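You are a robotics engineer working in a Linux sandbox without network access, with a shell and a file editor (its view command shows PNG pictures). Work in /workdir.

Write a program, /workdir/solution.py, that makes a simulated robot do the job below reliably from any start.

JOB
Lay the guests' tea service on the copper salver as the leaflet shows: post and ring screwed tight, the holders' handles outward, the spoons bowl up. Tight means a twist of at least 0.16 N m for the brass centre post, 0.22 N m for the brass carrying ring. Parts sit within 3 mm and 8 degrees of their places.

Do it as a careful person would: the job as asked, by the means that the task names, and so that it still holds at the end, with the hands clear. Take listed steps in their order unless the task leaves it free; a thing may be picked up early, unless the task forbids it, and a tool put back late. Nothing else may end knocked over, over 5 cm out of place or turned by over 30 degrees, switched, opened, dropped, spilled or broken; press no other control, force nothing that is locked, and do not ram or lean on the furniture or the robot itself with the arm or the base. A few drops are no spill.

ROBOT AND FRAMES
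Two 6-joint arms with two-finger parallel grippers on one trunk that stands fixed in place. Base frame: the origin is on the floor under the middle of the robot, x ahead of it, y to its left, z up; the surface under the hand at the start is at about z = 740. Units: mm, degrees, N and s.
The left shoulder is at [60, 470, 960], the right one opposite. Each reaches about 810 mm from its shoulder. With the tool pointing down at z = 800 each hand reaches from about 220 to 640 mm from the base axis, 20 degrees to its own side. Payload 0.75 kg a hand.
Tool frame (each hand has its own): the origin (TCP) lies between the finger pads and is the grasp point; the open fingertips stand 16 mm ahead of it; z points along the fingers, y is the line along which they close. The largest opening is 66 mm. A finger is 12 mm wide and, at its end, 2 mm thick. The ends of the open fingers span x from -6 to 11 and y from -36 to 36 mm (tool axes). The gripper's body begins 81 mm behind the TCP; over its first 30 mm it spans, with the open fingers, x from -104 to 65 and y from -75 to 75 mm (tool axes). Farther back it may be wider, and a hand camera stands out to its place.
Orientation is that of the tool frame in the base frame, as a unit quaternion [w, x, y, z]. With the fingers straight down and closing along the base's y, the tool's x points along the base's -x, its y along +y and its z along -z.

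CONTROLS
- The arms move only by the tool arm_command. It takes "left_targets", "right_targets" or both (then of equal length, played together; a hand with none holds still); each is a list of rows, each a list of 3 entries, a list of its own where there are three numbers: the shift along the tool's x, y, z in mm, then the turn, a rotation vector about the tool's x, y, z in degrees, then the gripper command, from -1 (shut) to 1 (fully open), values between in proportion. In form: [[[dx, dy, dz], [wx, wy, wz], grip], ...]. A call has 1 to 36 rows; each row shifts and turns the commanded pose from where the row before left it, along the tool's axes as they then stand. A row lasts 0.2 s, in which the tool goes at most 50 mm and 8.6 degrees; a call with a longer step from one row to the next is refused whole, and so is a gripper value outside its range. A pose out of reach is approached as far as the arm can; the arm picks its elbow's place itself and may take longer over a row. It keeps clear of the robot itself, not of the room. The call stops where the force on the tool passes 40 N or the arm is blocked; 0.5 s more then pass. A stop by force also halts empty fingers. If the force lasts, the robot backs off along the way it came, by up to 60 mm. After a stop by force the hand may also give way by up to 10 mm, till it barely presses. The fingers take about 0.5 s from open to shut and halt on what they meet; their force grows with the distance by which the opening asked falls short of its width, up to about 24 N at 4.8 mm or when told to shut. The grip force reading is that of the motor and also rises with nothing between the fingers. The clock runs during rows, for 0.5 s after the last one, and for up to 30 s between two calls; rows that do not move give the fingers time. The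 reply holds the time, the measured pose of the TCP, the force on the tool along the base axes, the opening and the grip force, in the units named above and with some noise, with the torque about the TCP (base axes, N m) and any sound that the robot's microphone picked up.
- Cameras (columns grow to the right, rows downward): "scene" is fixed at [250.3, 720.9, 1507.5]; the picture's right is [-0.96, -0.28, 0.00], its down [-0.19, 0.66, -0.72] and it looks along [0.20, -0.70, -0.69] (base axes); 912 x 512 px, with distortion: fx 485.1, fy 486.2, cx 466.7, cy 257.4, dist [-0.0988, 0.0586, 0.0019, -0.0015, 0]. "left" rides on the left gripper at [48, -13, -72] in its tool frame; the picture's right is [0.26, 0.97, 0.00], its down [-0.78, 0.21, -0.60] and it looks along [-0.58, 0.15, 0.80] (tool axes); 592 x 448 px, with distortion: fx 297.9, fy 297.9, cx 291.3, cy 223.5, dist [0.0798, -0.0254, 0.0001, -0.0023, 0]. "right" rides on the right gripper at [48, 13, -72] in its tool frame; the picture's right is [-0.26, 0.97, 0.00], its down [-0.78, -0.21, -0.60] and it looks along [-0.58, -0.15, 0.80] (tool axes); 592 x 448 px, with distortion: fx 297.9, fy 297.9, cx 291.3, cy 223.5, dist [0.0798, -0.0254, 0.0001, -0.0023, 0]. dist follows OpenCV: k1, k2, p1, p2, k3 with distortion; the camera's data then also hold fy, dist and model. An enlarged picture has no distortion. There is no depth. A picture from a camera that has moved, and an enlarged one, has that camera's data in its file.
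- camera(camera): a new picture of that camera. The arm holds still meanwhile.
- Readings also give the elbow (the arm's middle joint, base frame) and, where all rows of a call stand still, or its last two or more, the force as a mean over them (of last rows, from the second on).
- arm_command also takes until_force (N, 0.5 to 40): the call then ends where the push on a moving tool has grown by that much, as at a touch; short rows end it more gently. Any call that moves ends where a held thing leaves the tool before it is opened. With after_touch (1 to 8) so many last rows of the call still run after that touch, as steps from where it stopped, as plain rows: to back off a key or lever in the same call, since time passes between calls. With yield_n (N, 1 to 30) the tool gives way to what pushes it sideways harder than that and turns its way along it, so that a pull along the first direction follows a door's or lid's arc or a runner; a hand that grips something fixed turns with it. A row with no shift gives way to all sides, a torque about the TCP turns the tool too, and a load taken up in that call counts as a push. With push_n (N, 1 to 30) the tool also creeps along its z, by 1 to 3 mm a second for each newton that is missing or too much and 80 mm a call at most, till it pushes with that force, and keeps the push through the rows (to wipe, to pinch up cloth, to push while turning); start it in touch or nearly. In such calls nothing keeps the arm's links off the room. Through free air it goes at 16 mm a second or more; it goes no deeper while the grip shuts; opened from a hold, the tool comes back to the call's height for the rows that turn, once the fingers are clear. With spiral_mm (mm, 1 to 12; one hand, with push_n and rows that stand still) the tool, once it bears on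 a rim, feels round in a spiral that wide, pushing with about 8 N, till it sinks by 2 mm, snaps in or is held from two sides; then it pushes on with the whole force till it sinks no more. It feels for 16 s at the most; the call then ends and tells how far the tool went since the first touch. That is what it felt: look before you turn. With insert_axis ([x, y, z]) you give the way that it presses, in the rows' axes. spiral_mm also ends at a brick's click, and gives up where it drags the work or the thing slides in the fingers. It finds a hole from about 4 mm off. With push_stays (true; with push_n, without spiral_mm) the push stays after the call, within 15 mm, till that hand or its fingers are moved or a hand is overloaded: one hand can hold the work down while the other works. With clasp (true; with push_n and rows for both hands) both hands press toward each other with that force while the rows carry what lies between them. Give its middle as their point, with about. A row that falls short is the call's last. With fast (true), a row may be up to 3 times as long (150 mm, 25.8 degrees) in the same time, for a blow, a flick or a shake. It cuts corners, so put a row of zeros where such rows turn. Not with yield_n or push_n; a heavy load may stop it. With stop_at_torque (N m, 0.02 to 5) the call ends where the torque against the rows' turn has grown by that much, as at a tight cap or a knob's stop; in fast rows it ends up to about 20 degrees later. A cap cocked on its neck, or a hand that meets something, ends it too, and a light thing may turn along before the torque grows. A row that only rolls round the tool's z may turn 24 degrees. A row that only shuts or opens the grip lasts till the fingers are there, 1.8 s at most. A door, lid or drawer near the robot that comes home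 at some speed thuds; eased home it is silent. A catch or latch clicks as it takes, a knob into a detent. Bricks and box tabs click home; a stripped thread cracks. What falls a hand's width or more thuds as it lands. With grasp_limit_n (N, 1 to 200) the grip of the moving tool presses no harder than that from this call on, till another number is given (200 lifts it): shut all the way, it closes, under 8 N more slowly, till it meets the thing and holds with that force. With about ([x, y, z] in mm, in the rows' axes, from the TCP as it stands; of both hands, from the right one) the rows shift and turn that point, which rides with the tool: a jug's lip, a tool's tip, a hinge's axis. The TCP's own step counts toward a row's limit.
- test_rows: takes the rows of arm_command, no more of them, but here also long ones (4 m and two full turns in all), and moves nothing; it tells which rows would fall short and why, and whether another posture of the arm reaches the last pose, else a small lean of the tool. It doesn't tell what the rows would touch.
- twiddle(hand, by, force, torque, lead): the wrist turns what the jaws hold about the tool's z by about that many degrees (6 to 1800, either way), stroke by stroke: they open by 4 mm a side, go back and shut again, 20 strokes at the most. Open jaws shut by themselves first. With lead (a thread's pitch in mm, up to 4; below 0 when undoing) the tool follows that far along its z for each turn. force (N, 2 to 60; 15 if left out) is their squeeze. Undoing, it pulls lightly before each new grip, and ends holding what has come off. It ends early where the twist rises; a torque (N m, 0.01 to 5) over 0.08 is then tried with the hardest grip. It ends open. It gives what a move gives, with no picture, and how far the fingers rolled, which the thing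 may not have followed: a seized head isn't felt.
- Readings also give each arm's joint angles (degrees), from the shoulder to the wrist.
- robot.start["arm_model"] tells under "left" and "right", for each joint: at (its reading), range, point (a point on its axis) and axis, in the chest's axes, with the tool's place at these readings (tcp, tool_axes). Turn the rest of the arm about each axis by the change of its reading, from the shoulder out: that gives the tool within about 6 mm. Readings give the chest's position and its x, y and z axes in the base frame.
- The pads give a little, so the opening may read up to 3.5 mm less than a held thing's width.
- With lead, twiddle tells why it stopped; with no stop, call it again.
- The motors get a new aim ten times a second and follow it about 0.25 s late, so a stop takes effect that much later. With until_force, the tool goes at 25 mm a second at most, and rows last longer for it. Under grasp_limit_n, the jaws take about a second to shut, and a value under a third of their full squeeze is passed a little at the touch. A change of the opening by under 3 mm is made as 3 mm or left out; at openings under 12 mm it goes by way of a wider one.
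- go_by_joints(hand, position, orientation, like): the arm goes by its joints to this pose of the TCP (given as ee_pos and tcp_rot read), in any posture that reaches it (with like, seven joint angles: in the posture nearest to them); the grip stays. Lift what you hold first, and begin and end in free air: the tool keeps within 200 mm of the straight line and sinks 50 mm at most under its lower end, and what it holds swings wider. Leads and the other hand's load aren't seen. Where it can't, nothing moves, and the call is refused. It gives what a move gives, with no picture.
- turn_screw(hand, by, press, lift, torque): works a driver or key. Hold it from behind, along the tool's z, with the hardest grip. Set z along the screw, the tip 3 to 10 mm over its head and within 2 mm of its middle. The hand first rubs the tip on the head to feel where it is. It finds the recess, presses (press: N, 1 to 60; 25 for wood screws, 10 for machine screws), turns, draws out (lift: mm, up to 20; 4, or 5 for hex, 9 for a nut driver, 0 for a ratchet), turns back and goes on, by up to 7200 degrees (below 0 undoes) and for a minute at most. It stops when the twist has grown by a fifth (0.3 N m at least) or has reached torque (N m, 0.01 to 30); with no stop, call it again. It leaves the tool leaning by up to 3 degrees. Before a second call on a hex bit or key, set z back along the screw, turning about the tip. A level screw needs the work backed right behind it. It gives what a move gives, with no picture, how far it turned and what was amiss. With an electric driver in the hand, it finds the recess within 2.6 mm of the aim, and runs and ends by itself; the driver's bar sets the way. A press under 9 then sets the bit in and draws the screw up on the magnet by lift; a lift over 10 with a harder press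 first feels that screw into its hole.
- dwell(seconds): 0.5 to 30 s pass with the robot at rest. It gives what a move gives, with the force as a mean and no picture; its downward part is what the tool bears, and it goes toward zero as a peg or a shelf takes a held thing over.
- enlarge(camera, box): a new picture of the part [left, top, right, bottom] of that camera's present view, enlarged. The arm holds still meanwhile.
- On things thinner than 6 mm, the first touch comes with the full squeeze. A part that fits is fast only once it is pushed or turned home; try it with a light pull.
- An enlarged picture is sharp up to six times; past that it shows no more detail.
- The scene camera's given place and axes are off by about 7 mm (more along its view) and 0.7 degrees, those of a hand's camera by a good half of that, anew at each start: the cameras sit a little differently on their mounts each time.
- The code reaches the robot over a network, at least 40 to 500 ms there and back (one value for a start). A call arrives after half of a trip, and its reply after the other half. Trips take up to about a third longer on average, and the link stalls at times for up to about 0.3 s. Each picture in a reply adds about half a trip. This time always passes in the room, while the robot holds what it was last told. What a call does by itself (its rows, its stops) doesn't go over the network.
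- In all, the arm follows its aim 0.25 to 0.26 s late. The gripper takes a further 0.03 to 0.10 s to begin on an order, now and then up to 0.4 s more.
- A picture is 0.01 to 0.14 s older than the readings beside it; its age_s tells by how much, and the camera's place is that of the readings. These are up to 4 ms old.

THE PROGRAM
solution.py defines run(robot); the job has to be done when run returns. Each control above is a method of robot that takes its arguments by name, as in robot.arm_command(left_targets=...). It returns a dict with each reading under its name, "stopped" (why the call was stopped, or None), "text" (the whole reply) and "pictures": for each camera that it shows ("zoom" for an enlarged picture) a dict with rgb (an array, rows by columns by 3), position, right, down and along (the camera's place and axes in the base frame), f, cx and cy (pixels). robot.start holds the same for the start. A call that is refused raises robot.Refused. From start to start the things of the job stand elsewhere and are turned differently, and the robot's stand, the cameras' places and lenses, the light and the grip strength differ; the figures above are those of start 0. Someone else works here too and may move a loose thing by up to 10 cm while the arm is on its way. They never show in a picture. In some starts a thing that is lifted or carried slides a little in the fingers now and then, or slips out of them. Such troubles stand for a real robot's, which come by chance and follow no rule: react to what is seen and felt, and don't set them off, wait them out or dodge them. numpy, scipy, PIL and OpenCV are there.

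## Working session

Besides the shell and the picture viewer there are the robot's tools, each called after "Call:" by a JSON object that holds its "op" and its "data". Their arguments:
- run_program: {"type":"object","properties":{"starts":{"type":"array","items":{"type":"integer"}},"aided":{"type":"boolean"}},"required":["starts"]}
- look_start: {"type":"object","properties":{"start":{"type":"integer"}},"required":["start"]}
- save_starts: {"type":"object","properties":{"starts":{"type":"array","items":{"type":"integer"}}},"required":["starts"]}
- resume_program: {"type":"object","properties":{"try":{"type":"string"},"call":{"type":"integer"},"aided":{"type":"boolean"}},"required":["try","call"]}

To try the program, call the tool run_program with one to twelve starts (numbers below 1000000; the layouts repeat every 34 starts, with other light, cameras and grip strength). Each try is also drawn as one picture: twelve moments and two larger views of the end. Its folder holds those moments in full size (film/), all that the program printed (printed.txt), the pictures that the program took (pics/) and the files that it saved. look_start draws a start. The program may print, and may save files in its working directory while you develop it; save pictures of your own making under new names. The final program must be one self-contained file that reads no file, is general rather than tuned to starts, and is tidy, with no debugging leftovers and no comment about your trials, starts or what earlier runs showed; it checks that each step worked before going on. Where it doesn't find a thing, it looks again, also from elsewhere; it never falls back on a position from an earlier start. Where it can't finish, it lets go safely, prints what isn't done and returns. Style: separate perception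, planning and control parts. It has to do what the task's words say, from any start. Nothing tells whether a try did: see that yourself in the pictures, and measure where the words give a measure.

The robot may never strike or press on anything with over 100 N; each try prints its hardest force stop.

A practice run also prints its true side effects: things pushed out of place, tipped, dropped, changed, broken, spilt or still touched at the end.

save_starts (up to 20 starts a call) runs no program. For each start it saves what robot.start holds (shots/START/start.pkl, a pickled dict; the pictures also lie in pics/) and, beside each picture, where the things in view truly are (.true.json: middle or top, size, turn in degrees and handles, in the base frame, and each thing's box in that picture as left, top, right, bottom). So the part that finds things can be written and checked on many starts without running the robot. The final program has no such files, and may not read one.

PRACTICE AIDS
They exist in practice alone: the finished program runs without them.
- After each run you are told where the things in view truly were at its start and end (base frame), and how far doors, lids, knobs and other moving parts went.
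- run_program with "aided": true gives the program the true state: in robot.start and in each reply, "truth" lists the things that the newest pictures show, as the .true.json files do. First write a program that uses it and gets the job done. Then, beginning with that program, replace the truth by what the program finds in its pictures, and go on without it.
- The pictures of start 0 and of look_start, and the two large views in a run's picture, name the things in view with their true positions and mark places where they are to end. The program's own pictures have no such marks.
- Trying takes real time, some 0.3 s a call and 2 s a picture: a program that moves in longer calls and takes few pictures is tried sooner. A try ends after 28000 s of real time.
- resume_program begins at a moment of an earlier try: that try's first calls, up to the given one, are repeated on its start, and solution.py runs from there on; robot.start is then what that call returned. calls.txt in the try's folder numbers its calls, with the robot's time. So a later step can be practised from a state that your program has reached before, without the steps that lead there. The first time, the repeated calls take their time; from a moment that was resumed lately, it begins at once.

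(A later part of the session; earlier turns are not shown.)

```bash
cd /workdir; wc -l src/*.py; ls runs | tail -8
```

```text
   197 src/a_geometry.py
   330 src/b_models.py
   734 src/c_perception.py
   526 src/d_planning.py
   217 src/e_control.py
   531 src/f_job.py
  2535 total
033_start42
033_start43
034_start46
034_start47
034_start48
034_start49
034_start50
034_start51
```

```bash
cd /workdir; cat src/f_job.py
```

```text
# ======================================================================================================================
# The job
# ======================================================================================================================

SEARCH_AREA = np.array([[-200.0, -445.0], [262.0, 485.0]])      # in the mat's frame
LANES = {"left": (170, 280, 60, 220), "right": (-60, 30, -150, -10)}    # the y from which each hand may see the salver
SNUG = 0.13                 # N m; a thing that turns freely reads less than this, with the wrist's friction
MOST_STROKES = 24           # twice what a thread takes
PRESS = 2.5                 # how far the aim passes a thing's seat as it is set down
COLUMN_TOP = 935.0          # of the post with the ring on it
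MOST_TRIES = 10             # for each place
MISHAPS = (Setback, ValueError)     # the latter where a fit or a plan has no solution


def alike(one, other, distance, angle):
    step = to_step(inverse(one) @ other)
    return norm(step[:3]) < distance and norm(step[3:]) < angle


def tight_enough(torques, wanted):
    """Whether the torques read so far make sure of the wanted one: the last three by far, or several as the fingers slip."""
    last = np.sort(torques[-7:])
    return np.mean(torques[-3:]) > wanted + 0.11 or last[0] > SNUG and last[-3:].mean() > wanted + 0.07


def pointing_down(hand, x, y, z):
    return joints_for(hand, shift(x, y, z) @ turn(Y, np.pi))


class Job:
    """One arm works at a time, while the idle one waits aside or is out `watching`.

    `held` is the thing in the working hand and `grasp` the way it is held, or is about to be. `traces` are the spots
    where things were lost that haven't been looked for yet, and `astray` tells that the salver has been lost.
    """

    def __init__(self, robot):
        self.world = World()
        self.arms = {hand: Arm(robot, hand, self.world.calibration) for hand in SIDE}
        self.arm, self.held, self.grasp = self.arms["right"], None, None
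        self.traces, self.penalties, self.astray, self.watching = [], {}, False, False
        self.uncalibrated = list(SIDE)

    @property
    def in_hand(self):
        return inverse(self.grasp.pose)

    @property
    def idle(self):
        return next(arm for arm in self.arms.values() if arm is not self.arm)

    # Moving

    def unseen(self):
        """The height up to which there may be things that haven't been found."""
        missing = [kind for kind in KINDS if len(self.world.of_kind(kind)) + bool(self.held and self.held.kind is kind) < kind.count]
        return max([MAT_Z + kind.height for kind in missing] + [COLUMN_TOP * self.astray])

    def reach(self, tool):
        return joints_for(self.arm.hand, within_reach(self.arm.hand, tool)[0])

    def route(self, joints, arm):
        """The legs of a free way for an arm and its load to the joint angles, or None."""
        clutter, load = Clutter(self.world), np.zeros((0, 3))
        if arm is self.idle:
            clutter.keep_off(self.arm.hand, self.arm.joints, 110)
        elif self.held:
            load = carry(self.in_hand, self.held.kind.skin)
        return plan_route(clutter, arm.hand, arm.joints, joints, max(arm.gap, arm.opening), load,
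                          max(CARRY_HEIGHT, self.unseen() + 15))

    def go(self, joints, arm=None):
        """Takes an arm over everything to the joint angles; unless another is given, the working one."""
        arm = arm or self.arm
        if arm is self.arm and self.watching:
            self.park(self.idle)
        legs = self.route(joints, arm)
        if legs is None:
            raise Setback(f"the {arm.hand} arm finds no free way")
        arm.trim, self.watching = np.eye(4), arm is self.idle
        for leg, speed in zip(legs, (BRISK, BRISK, STEADY)):
            if np.ptp(leg, axis=0).max() > 0.3 * DEG:
                arm.follow(leg, speed)

    def park(self, arm):
        self.go(pointing_down(arm.hand, 300, 600 * SIDE[arm.hand], 1060), arm)
        self.watching = False

    def use(self, hand):
        if self.arm is not self.arms[hand]:
            self.park(self.arm)
            self.arm = self.arms[hand]

    # Looking

    def look(self):
        """A view from where the hand stands, which also tells where the hand and the salver truly are."""
        view = self.arm.picture()
        if not self.world.locate(view, self.held and (self.held.kind, self.in_hand)) and view.salver_due > 100:
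            self.astray = True
            raise Setback("the salver isn't where it was")
        self.arm.agree_with(view)
        return view

    def overview(self):
        """Looks for the salver from high up."""
        hand = self.arm.hand
        x, y = self.world.calibration.salver()[:2, 3] + RANDOM.normal(size=2) * 25
        self.go(pointing_down(hand, np.clip(x - 220, 230, 290), np.clip(y, min(LANES[hand]), max(LANES[hand]) - 20), 1020))
        self.world.calibration.loosen_mat(15)
        self.astray = False
        self.look()

    def find_salver(self, hand):
        """Calibrates a hand's camera on its fingers, and its arm on the salver."""
        self.use(hand)
        mounted, views = False, 0
        for i, lane in enumerate(2 * LANES[hand]):
            self.go(pointing_down(hand, 260 + 50 * (i // 4), lane, 1010))
            view = self.arm.picture()
            mounted = mounted or self.world.calibration.fit_mount(view)
            if mounted and self.world.locate(view):
                self.world.views.append(view)
                views += 1
            if views == 2:
                self.uncalibrated.remove(hand)
                return self.scan(*SEARCH_AREA, 1.4, [hand])
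        raise Setback("the salver isn't to be seen")

    def scan(self, low, high, looks, hands=None):
        """Takes views of a region of the mat's frame, till they show each spot about so many times."""
        x, y = grid(*np.linspace(low, high, 32).T)
        for hand in hands or sorted(SIDE, key=lambda hand: hand != self.arm.hand):
            for _ in range(8):
                spots = carry(self.world.calibration.mat(), np.column_stack([x, y, 0 * x]))
                needs = np.clip(looks + 0 * x - sum(coverage(view.hand, view.camera, spots) for view in self.world.views), 0, 1)
                needs *= (spots[:, 1] * SIDE[hand] > 30 * SIDE[hand] - 20) * (spots[:, 0] > 180)
                needs *= np.where(self.world.beyond_mat(spots).max(1) < 30, 1, 0.5)
                if needs.sum() < 0.03 * len(spots):
                    break
                joints, gain = plan_look(Clutter(self.world, unseen=self.unseen()), hand, self.arms[hand].joints, spots, needs,
                                         self.world.views)
                if gain < 0.015 * len(spots):
                    break
                self.use(hand)
                self.arm.opening = FULL_OPENING
                self.go(joints)
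                self.world.views.append(self.look())

    def search(self):
        """Looks for what is missing: about the spots where it was lost, then everywhere, more and more closely."""
        spots = [carry(inverse(self.world.calibration.mat()), trace)[:2] for trace in self.traces]
        stages = [(spot - reach, spot + reach, looks, least, True)
                  for reach, looks, least in ((80, 1.4, 0.88), (150, 2.2, 0.8)) for spot in spots]
        stages += [(*SEARCH_AREA, looks, least, bool(spots) or looks > 3) for looks, least in ((1.4, 0.85), (2.6, 0.78), (3.8, 0.7))]
        for low, high, looks, least, anyhow in stages:
            if self.world.missing():
                self.scan(low, high, looks)
                recognise(self.world, low, high, least, anyhow)
        self.traces = []

    def lose(self, things):
        """Strikes off things that aren't where they were thought to be."""
        for thing in things:
            self.world.things.remove(thing)
            self.traces.append(thing.middle)
        if things:
            self.world.views.clear()
            raise Setback(f"the {things[0].kind.name} isn't where it was")

    def sight(self, thing):
        """Looks at a thing from where the hand stands, corrects its pose, and checks its neighbours."""
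        view = self.look()
        views = [view] + (self.watch() if self.watching else [])
        self.lose(vanished(self.world, view) if presence(measure(self.world, views, thing)) > SEEN else [thing])

    def watch(self):
        """The idle hand's views of the held spoon: one if it finds a place to look from, else none."""
        arm, idle = self.arm, self.idle
        if not self.watching:
            clutter = Clutter(self.world, unseen=self.unseen()).keep_off(arm.hand, arm.joints, 160)
            postures = plan_watch(self.world, clutter, idle.hand, idle.joints, arm.tool @ self.in_hand, arm.tool[:3, 1])
            joints = next((joints for joints in postures if self.route(joints, idle)), None)
            if joints is None:
                return []
            self.go(joints, idle)
        view = idle.picture()
        view.beside = arm.hand, arm.tool, arm.gap
        return [view] if self.world.locate(view) else []

    def measure_held(self, closely):
        """Looks how the thing sits in the hand. A close look at a spoon, which its own camera sees edge on, takes both."""
        kind = self.held.kind
        views = self.watch() if closely and kind is SPOON and not self.arm.empty else []
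        in_hand = None if self.arm.empty else fit_held(self.world, [self.look()] + views, kind, self.in_hand)
        if in_hand is not None:
            self.grasp = self.grasp.shifted_to(inverse(in_hand))
        elif self.arm.empty or not self.grasp.width - 5 < self.arm.gap < self.grasp.width + 2:
            raise Setback(f"the {kind.name} isn't between the fingers")

    # Handling

    def grip_for(self, plan, near=None):
        """Chooses the grasp for a plan, and returns the tool's pose for it."""
        penalty = self.penalties.get((plan.thing, plan.hand), 0)
        grip = plan_grip(self.world, plan, penalty, near)
        if grip is None:
            raise Setback(f"there is no grip on the {plan.thing.kind.name}")
        plan.grasp = grasps_of(plan.thing.kind)[grip[0]]
        return grip[1]

    def approach(self, plan):
        """Brings the open fingers to just before the plan's thing, looking at it on the way; returns the tool's goal."""
        self.use(plan.hand)
        arm, thing = self.arm, plan.thing
        tool = self.grip_for(plan)
        for _ in range(3):
            arm.opening = max(plan.grasp.opening, 40)
            self.go(self.reach(tool @ shift(z=-plan.grasp.back)))
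            self.sight(thing)
            tool = self.grip_for(plan, tool)
            if alike(arm.tool, tool @ shift(z=-plan.grasp.back), 14, 14 * DEG):
                break
        else:
            raise Setback(f"the hand doesn't come to rest before the {thing.kind.name}")
        self.grasp, arm.opening = plan.grasp, plan.grasp.opening
        arm.slide(tool @ shift(z=8 - self.grasp.back))
        arm.slide(tool @ shift(z=-self.grasp.depth - 4))
        level = self.grasp.pose[2, 3] * UP
        before = carry(thing.pose, level)
        self.sight(thing)
        tool = shift(*carry(thing.pose, level) - before) @ tool
        arm.settle(tool @ shift(z=-self.grasp.depth - 4), tolerances=(1, 4, 1.5))
        return tool

    def close_on(self, thing, tool):
        """Takes hold of the thing with the tool at a pose. For a lying spoon, the fingertips feel for the ground."""
        arm = self.arm
        arm.slide(tool, SLOW)
        if thing.kind is SPOON and not thing.socketed:
            arm.dip(tool, FINGERTIP * UP, PRESS)
        else:
            arm.settle(tool)
        arm.set_opening(0, thing.kind.mass, LIGHT_GRIP if thing.socketed else FULL_GRIP)
        miss = inverse(tool) @ arm.tool
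        miss[1, 3] = 0
        self.held, self.grasp = thing, self.grasp.shifted_to(self.grasp.pose @ miss)
        self.world.things.remove(thing)
        self.world.views.clear()
        if not max(self.grasp.width - 5.5, 2) < arm.gap < self.grasp.width + 3:
            self.let_go()
            raise Setback(f"the fingers didn't close on the {thing.kind.name}")

    def draw_out(self, depth):
        """Lifts the held spoon out of its socket, where it would jam unless it is upright and only lightly held."""
        arm, pose = self.arm, self.arm.tool @ self.in_hand
        waist = carry(pose, 18 * UP)
        upright = turned_about(waist, np.cross(pose[:3, 2], UP)) @ arm.tool
        arm.slide(upright, SLOW, carry(self.in_hand, 18 * UP))
        self.world.calibration.loosen_mat(1.0)
        self.lift(depth)
        arm.set_opening(0, self.held.kind.mass)

    def lift(self, depth):
        """Lifts the held thing out of a place of that depth; in steps, as a lagging shoulder would drag it sideways."""
        arm, start = self.arm, self.arm.tool
        for rise in np.linspace(0, depth + HOVER, max(int(depth / 13), 0) + 2)[1:]:
            arm.slide(shift(z=rise) @ start, point=self.in_hand[:3, 3])
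            if arm.tool[2, 3] < start[2, 3] + rise - 9:
                raise Setback(f"the {self.held.kind.name} doesn't come up")

    def bring(self, places):
        """Carries the held thing to hover over the first of the places that it can go in; returns that and the pose."""
        arm, tool = self.arm, None
        for _ in range(6):
            arrived = tool is not None
            self.measure_held(arrived)
            release = plan_release(Clutter(self.world), arm.hand, self.grasp, places(), tool)
            if release is None:
                raise Setback(f"there is no way to put the {self.held.kind.name} down")
            place, pose = release
            tool, foot = pose @ self.grasp.pose, self.in_hand[:3, 3]
            hover = within_reach(arm.hand, shift(z=place.depth + HOVER) @ tool, foot)[0]
            if arrived and alike(arm.tool, hover, 7, 4 * DEG):
                return place, pose
            if alike(arm.tool, hover, 18, 15 * DEG):
                arm.slide(hover, point=foot)
            else:
                self.go(self.reach(hover))
        raise Setback(f"the {self.held.kind.name} doesn't come to rest over its place")

    def lower(self, place, pose):
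        """Lowers the held thing into its place, step by step. Returns by how much it stays too high."""
        arm, foot, tool = self.arm, self.in_hand[:3, 3], pose @ self.grasp.pose

        def height():
            return carry(arm.tool, foot)[2] - pose[2, 3]

        entry = shift(z=max(place.depth - 1, 0)) @ tool
        poised = arm.way_along(entry[None], foot)[0]
        poised[1] -= 8 / lever_of(arm.hand, poised)
        arm.follow(poised, SLOW)
        goal = max(place.depth - 6, -PRESS)
        arm.dip(entry, foot, max(place.depth - 1, 0) - goal)
        stalls = 0
        while stalls < 2 and (goal > -PRESS or height() > 1.5):
            stalls = stalls + 1 if height() > goal + 3.5 else 0
            goal = max(goal if stalls else height() - 10, -PRESS)
            arm.slide(shift(z=goal) @ tool, SLOW, foot, 2 * DEG, pressing=True)
        return height()

    def beside_socket(self, place):
        """Whether the held thing is a spoon that has gone down beside its socket rather than into it."""
        if self.held.kind is not SPOON or not place.depth:
            return False
        self.measure_held(True)
        return norm((carry(self.arm.tool @ self.in_hand, place.depth * UP) - place.pose[:3, 3])[:2]) > 6.5

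    def put(self, places):
        """Sets the held thing into the first of the places that it can go in, feeling about if it catches on the rim."""
        for nudge in ((0, 0), (0, 0), (1.3, 0), (0, 1.3), (-1.3, 0), (0, -1.3)):
            place, pose = self.bring(places)
            height = self.lower(place, shift(*nudge) @ pose)
            self.world.calibration.loosen_salver(1.5 * (place.name is not None))
            if height < 3 + THREAD_DEPTH * (place.skew_cost > 0) and not self.beside_socket(place):
                self.held.place = place.name
                return
            self.lift(place.depth - height)
        raise Setback(f"the {self.held.kind.name} doesn't go in")

    def screw(self):
        """Screws the held thing home stroke by stroke, pressing down so that the salver doesn't turn along."""
        arm, thing, torques = self.arm, self.held, [0.0] * 7
        for _ in range(MOST_STROKES):
            posture, runout = arm.reading, self.grasp.runout
            end = min(posture[5] + (2 * np.arcsin(3.5 / runout) if runout > 3.5 else np.inf), JOINT_HIGH[5])
            while arm.reading[5] < end - 6 * DEG and arm.gap > self.grasp.width - 4:
                snug = max(torques[-4:]) > SNUG
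                torques.append(arm.twist(posture, min(end - arm.reading[5], (5 if snug else 22) * DEG), 9 if snug else 4))
                thing.tight = tight_enough(torques, TIGHT[thing.kind])
                if thing.tight:
                    return
            self.regrip()
        raise Setback(f"the {thing.kind.name} doesn't get tight")

    def regrip(self):
        """Lets go of a thing on its thread, winds the wrist back and takes hold again."""
        arm, thing = self.arm, self.held
        self.let_go(FULL_OPENING - 10)
        room = arm.reading[5] - JOINT_LOW[5]
        arm.roll(-(room - room % thing.kind.period if thing.kind.period else room))
        self.world.calibration.loosen_salver(1.5)
        self.sight(thing)
        seat = self.world.calibration.salver() @ LAYOUT[thing.kind][0]
        seat = shift(*seat[:3, 3] + UP * np.clip(thing.pose[2, 3] - seat[2, 3], 0, THREAD_DEPTH))
        spins = yaw_of(thing.pose) + (np.array([0, np.pi]) if thing.kind.period else circle(360))
        self.grasp = grasps_of(thing.kind)[grasps_of(thing.kind).runout.argmin()]
        tools = seat @ turn(Z, spins) @ self.grasp.pose
        self.close_on(thing, tools[norm(to_step(inverse(arm.tool) @ tools)[:, 3:]).argmin()])

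    def let_go(self, opening=None):
        """Opens the fingers on the held thing, which is then thought to be where it was."""
        arm, thing = self.arm, self.held
        arm.relax()
        thing.pose, self.held = arm.tool @ self.in_hand, None
        self.world.things.append(thing)
        arm.set_opening(opening or self.grasp.opening)

    def withdraw(self):
        """Draws the open fingers back from a thing."""
        grasp, self.grasp = self.grasp, None
        self.arm.slide(self.arm.tool @ shift(z=-grasp.back))
        self.arm.set_opening(max(grasp.opening, 40))

    def leave(self):
        """Lets go of the held thing, draws back, and looks where it has come to sit."""
        thing = self.held
        self.let_go()
        self.withdraw()
        self.sight(thing)
        thing.place = self.world.place_of(thing)

    def draw_salver(self):
        """Slides the salver a little nearer, if the arms could hardly work over its middle."""
        plan = plan_pull(self.world)
        if plan is None:
            return
        hand, tool, pull = plan
        self.use(hand)
        arm, self.arm.opening = self.arm, PULL_OPENING
        self.go(self.reach(tool @ shift(z=-45)))
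        self.look()
        arm.slide(tool, SLOW)
        arm.settle(tool, tolerances=(1.5, 1.5, 1.5))
        start = arm.tool
        try:
            arm.set_opening(0)
            arm.slide(shift(*pull) @ start, SLOW)
        finally:
            self.world.calibration.push_salver((arm.tool - start)[:3, 3])
            self.world.views.clear()
            arm.relax()
            arm.set_opening(PULL_OPENING)
        arm.slide(arm.tool @ shift(z=-45))
        self.look()

    def candidates(self, kind, name):
        """The thing that sits in a place, if one does, or else those that may be put there: first what is in the way."""
        seated, loose = self.world.at_place(kind, name), [thing for thing in self.world.of_kind(kind) if thing.place is None]
        return [seated] if seated else [thing for thing in loose if on_salver(self.world, thing)] or loose

    def fill(self, kind, name):
        """One move towards having a thing of the kind sit in the place of that name, and tight if it has a thread."""
        def own_place():
            return next(place for place in places_for(self.world, kind) if place.name == name)

        def places():
            first = plan.via or own_place()
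            if plan.tipping:
                first.allow_tipping()
            return [first] + stopovers(self.world, thing)

        things, plan = self.candidates(kind, name), None
        for close in (np.inf, CLOSE_COST) * bool(things):
            plan = plan or plan_transfer(self.world, things, own_place(), self.penalties, close)
        if plan is None:
            self.penalties.clear()
            raise Setback(f"there is no {kind.name} to be had")
        thing, depth = plan.thing, origin_of(self.world, plan.thing).depth
        try:
            self.close_on(thing, self.approach(plan))
            if thing.place is None:
                (self.draw_out if thing.socketed else self.lift)(depth)
                self.put(places)
            if kind in TIGHT and thing.place is not None and plan.grasp.coaxial:
                self.screw()
            self.leave()
            if plan.via:
                thing.place = None
            elif thing.place is None:
                raise Setback(f"the {kind.name} doesn't sit in its place")
        except Setback:
            self.penalties[thing, plan.hand] = self.penalties.get((thing, plan.hand), 0) + plan.misgivings()
            raise

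    def recover(self):
        """Frees the working hand after a setback: what it still holds is set down, and it draws back."""
        arm, thing = self.arm, self.held
        if thing and arm.empty:
            self.traces.append(carry(arm.tool @ self.in_hand, thing.kind.shape.centre))
            self.held = None
        elif thing:
            moved = (arm.tool @ self.in_hand - thing.pose)[:3, 3]
            if thing.place is None and norm(moved[:2]) < 8 and moved[2] < origin_of(self.world, thing).depth + 3:
                arm.slide(shift(z=-moved[2]) @ arm.tool, SLOW)
            elif thing.place is None:
                if self.astray:
                    self.overview()
                self.put(lambda: stopovers(self.world, thing) + last_resorts(self.world, thing, arm.tool @ self.in_hand))
            self.leave()
        if self.grasp:
            self.withdraw()
        if self.astray:
            self.overview()

    def inspect(self):
        """Looks the laid salver over from several sides; what is out of place is then due again."""
        self.world.views.clear()
        centre = carry(inverse(self.world.calibration.mat()), self.world.calibration.salver()[:3, 3])[:2]
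        self.scan(centre - 100, centre + 100, 2.2)
        gone = []
        for thing in self.world.things:
            matches = measure(self.world, self.world.views, thing) if on_salver(self.world, thing) else NO_MATCHES
            if presence(matches) > SEEN:
                thing.place = self.world.place_of(thing, 1.25)
            elif presence(matches) < ABSENT and matches[:, 1].sum() > 80 and thing.kind not in TIGHT:
                gone.append(thing)
        self.lose(gone)

    def due(self):
        """The kinds and the names of the places that are still to be done, in the leaflet's order."""
        sitting = {(thing.kind, thing.place) for thing in self.world.things if thing.tight or thing.kind not in TIGHT}
        return [(kind, place.name) for kind in KINDS for place in places_for(self.world, kind) if (kind, place.name) not in sitting]

    def lay(self):
        """Works through the leaflet, and starts a step anew where it goes wrong.

        The salver is inspected before the holders are filled, and at the end.
        """
        tries, unchecked = collections.Counter(), None
        while self.due() or unchecked:
            kind, name = (self.due() or [(None, None)])[0]
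            tries[kind, name] += 1
            if tries[kind, name] > MOST_TRIES:
                return
            try:
                self.recover()
                while self.uncalibrated:
                    self.find_salver(self.uncalibrated[0])
                if self.traces or kind and not self.candidates(kind, name):
                    self.search()
                if kind is None or kind is GLASS and unchecked is HOLDER:
                    self.inspect()
                    unchecked = None
                elif (kind, name) in self.due():
                    if kind is POST and not any(on_salver(self.world, thing) for thing in self.world.things):
                        self.draw_salver()
                    unchecked = kind
                    self.fill(kind, name)
            except MISHAPS as mishap:
                print(f"Setback: {mishap}.")

    def finish(self):
        """Leaves the hands empty and clear."""
        for _ in range(3):
            try:
                self.recover()
                self.park(self.arm)
                return
            except MISHAPS as mishap:
                print(f"Setback: {mishap}.")


def run(robot):
    job = Job(robot)
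    job.lay()
    job.finish()
    undone = collections.Counter(kind.name for kind, _ in job.due())
    print("Not done: " + ", ".join(f"{count} x {name}" for name, count in undone.items()) if undone else "The service is laid.")
```

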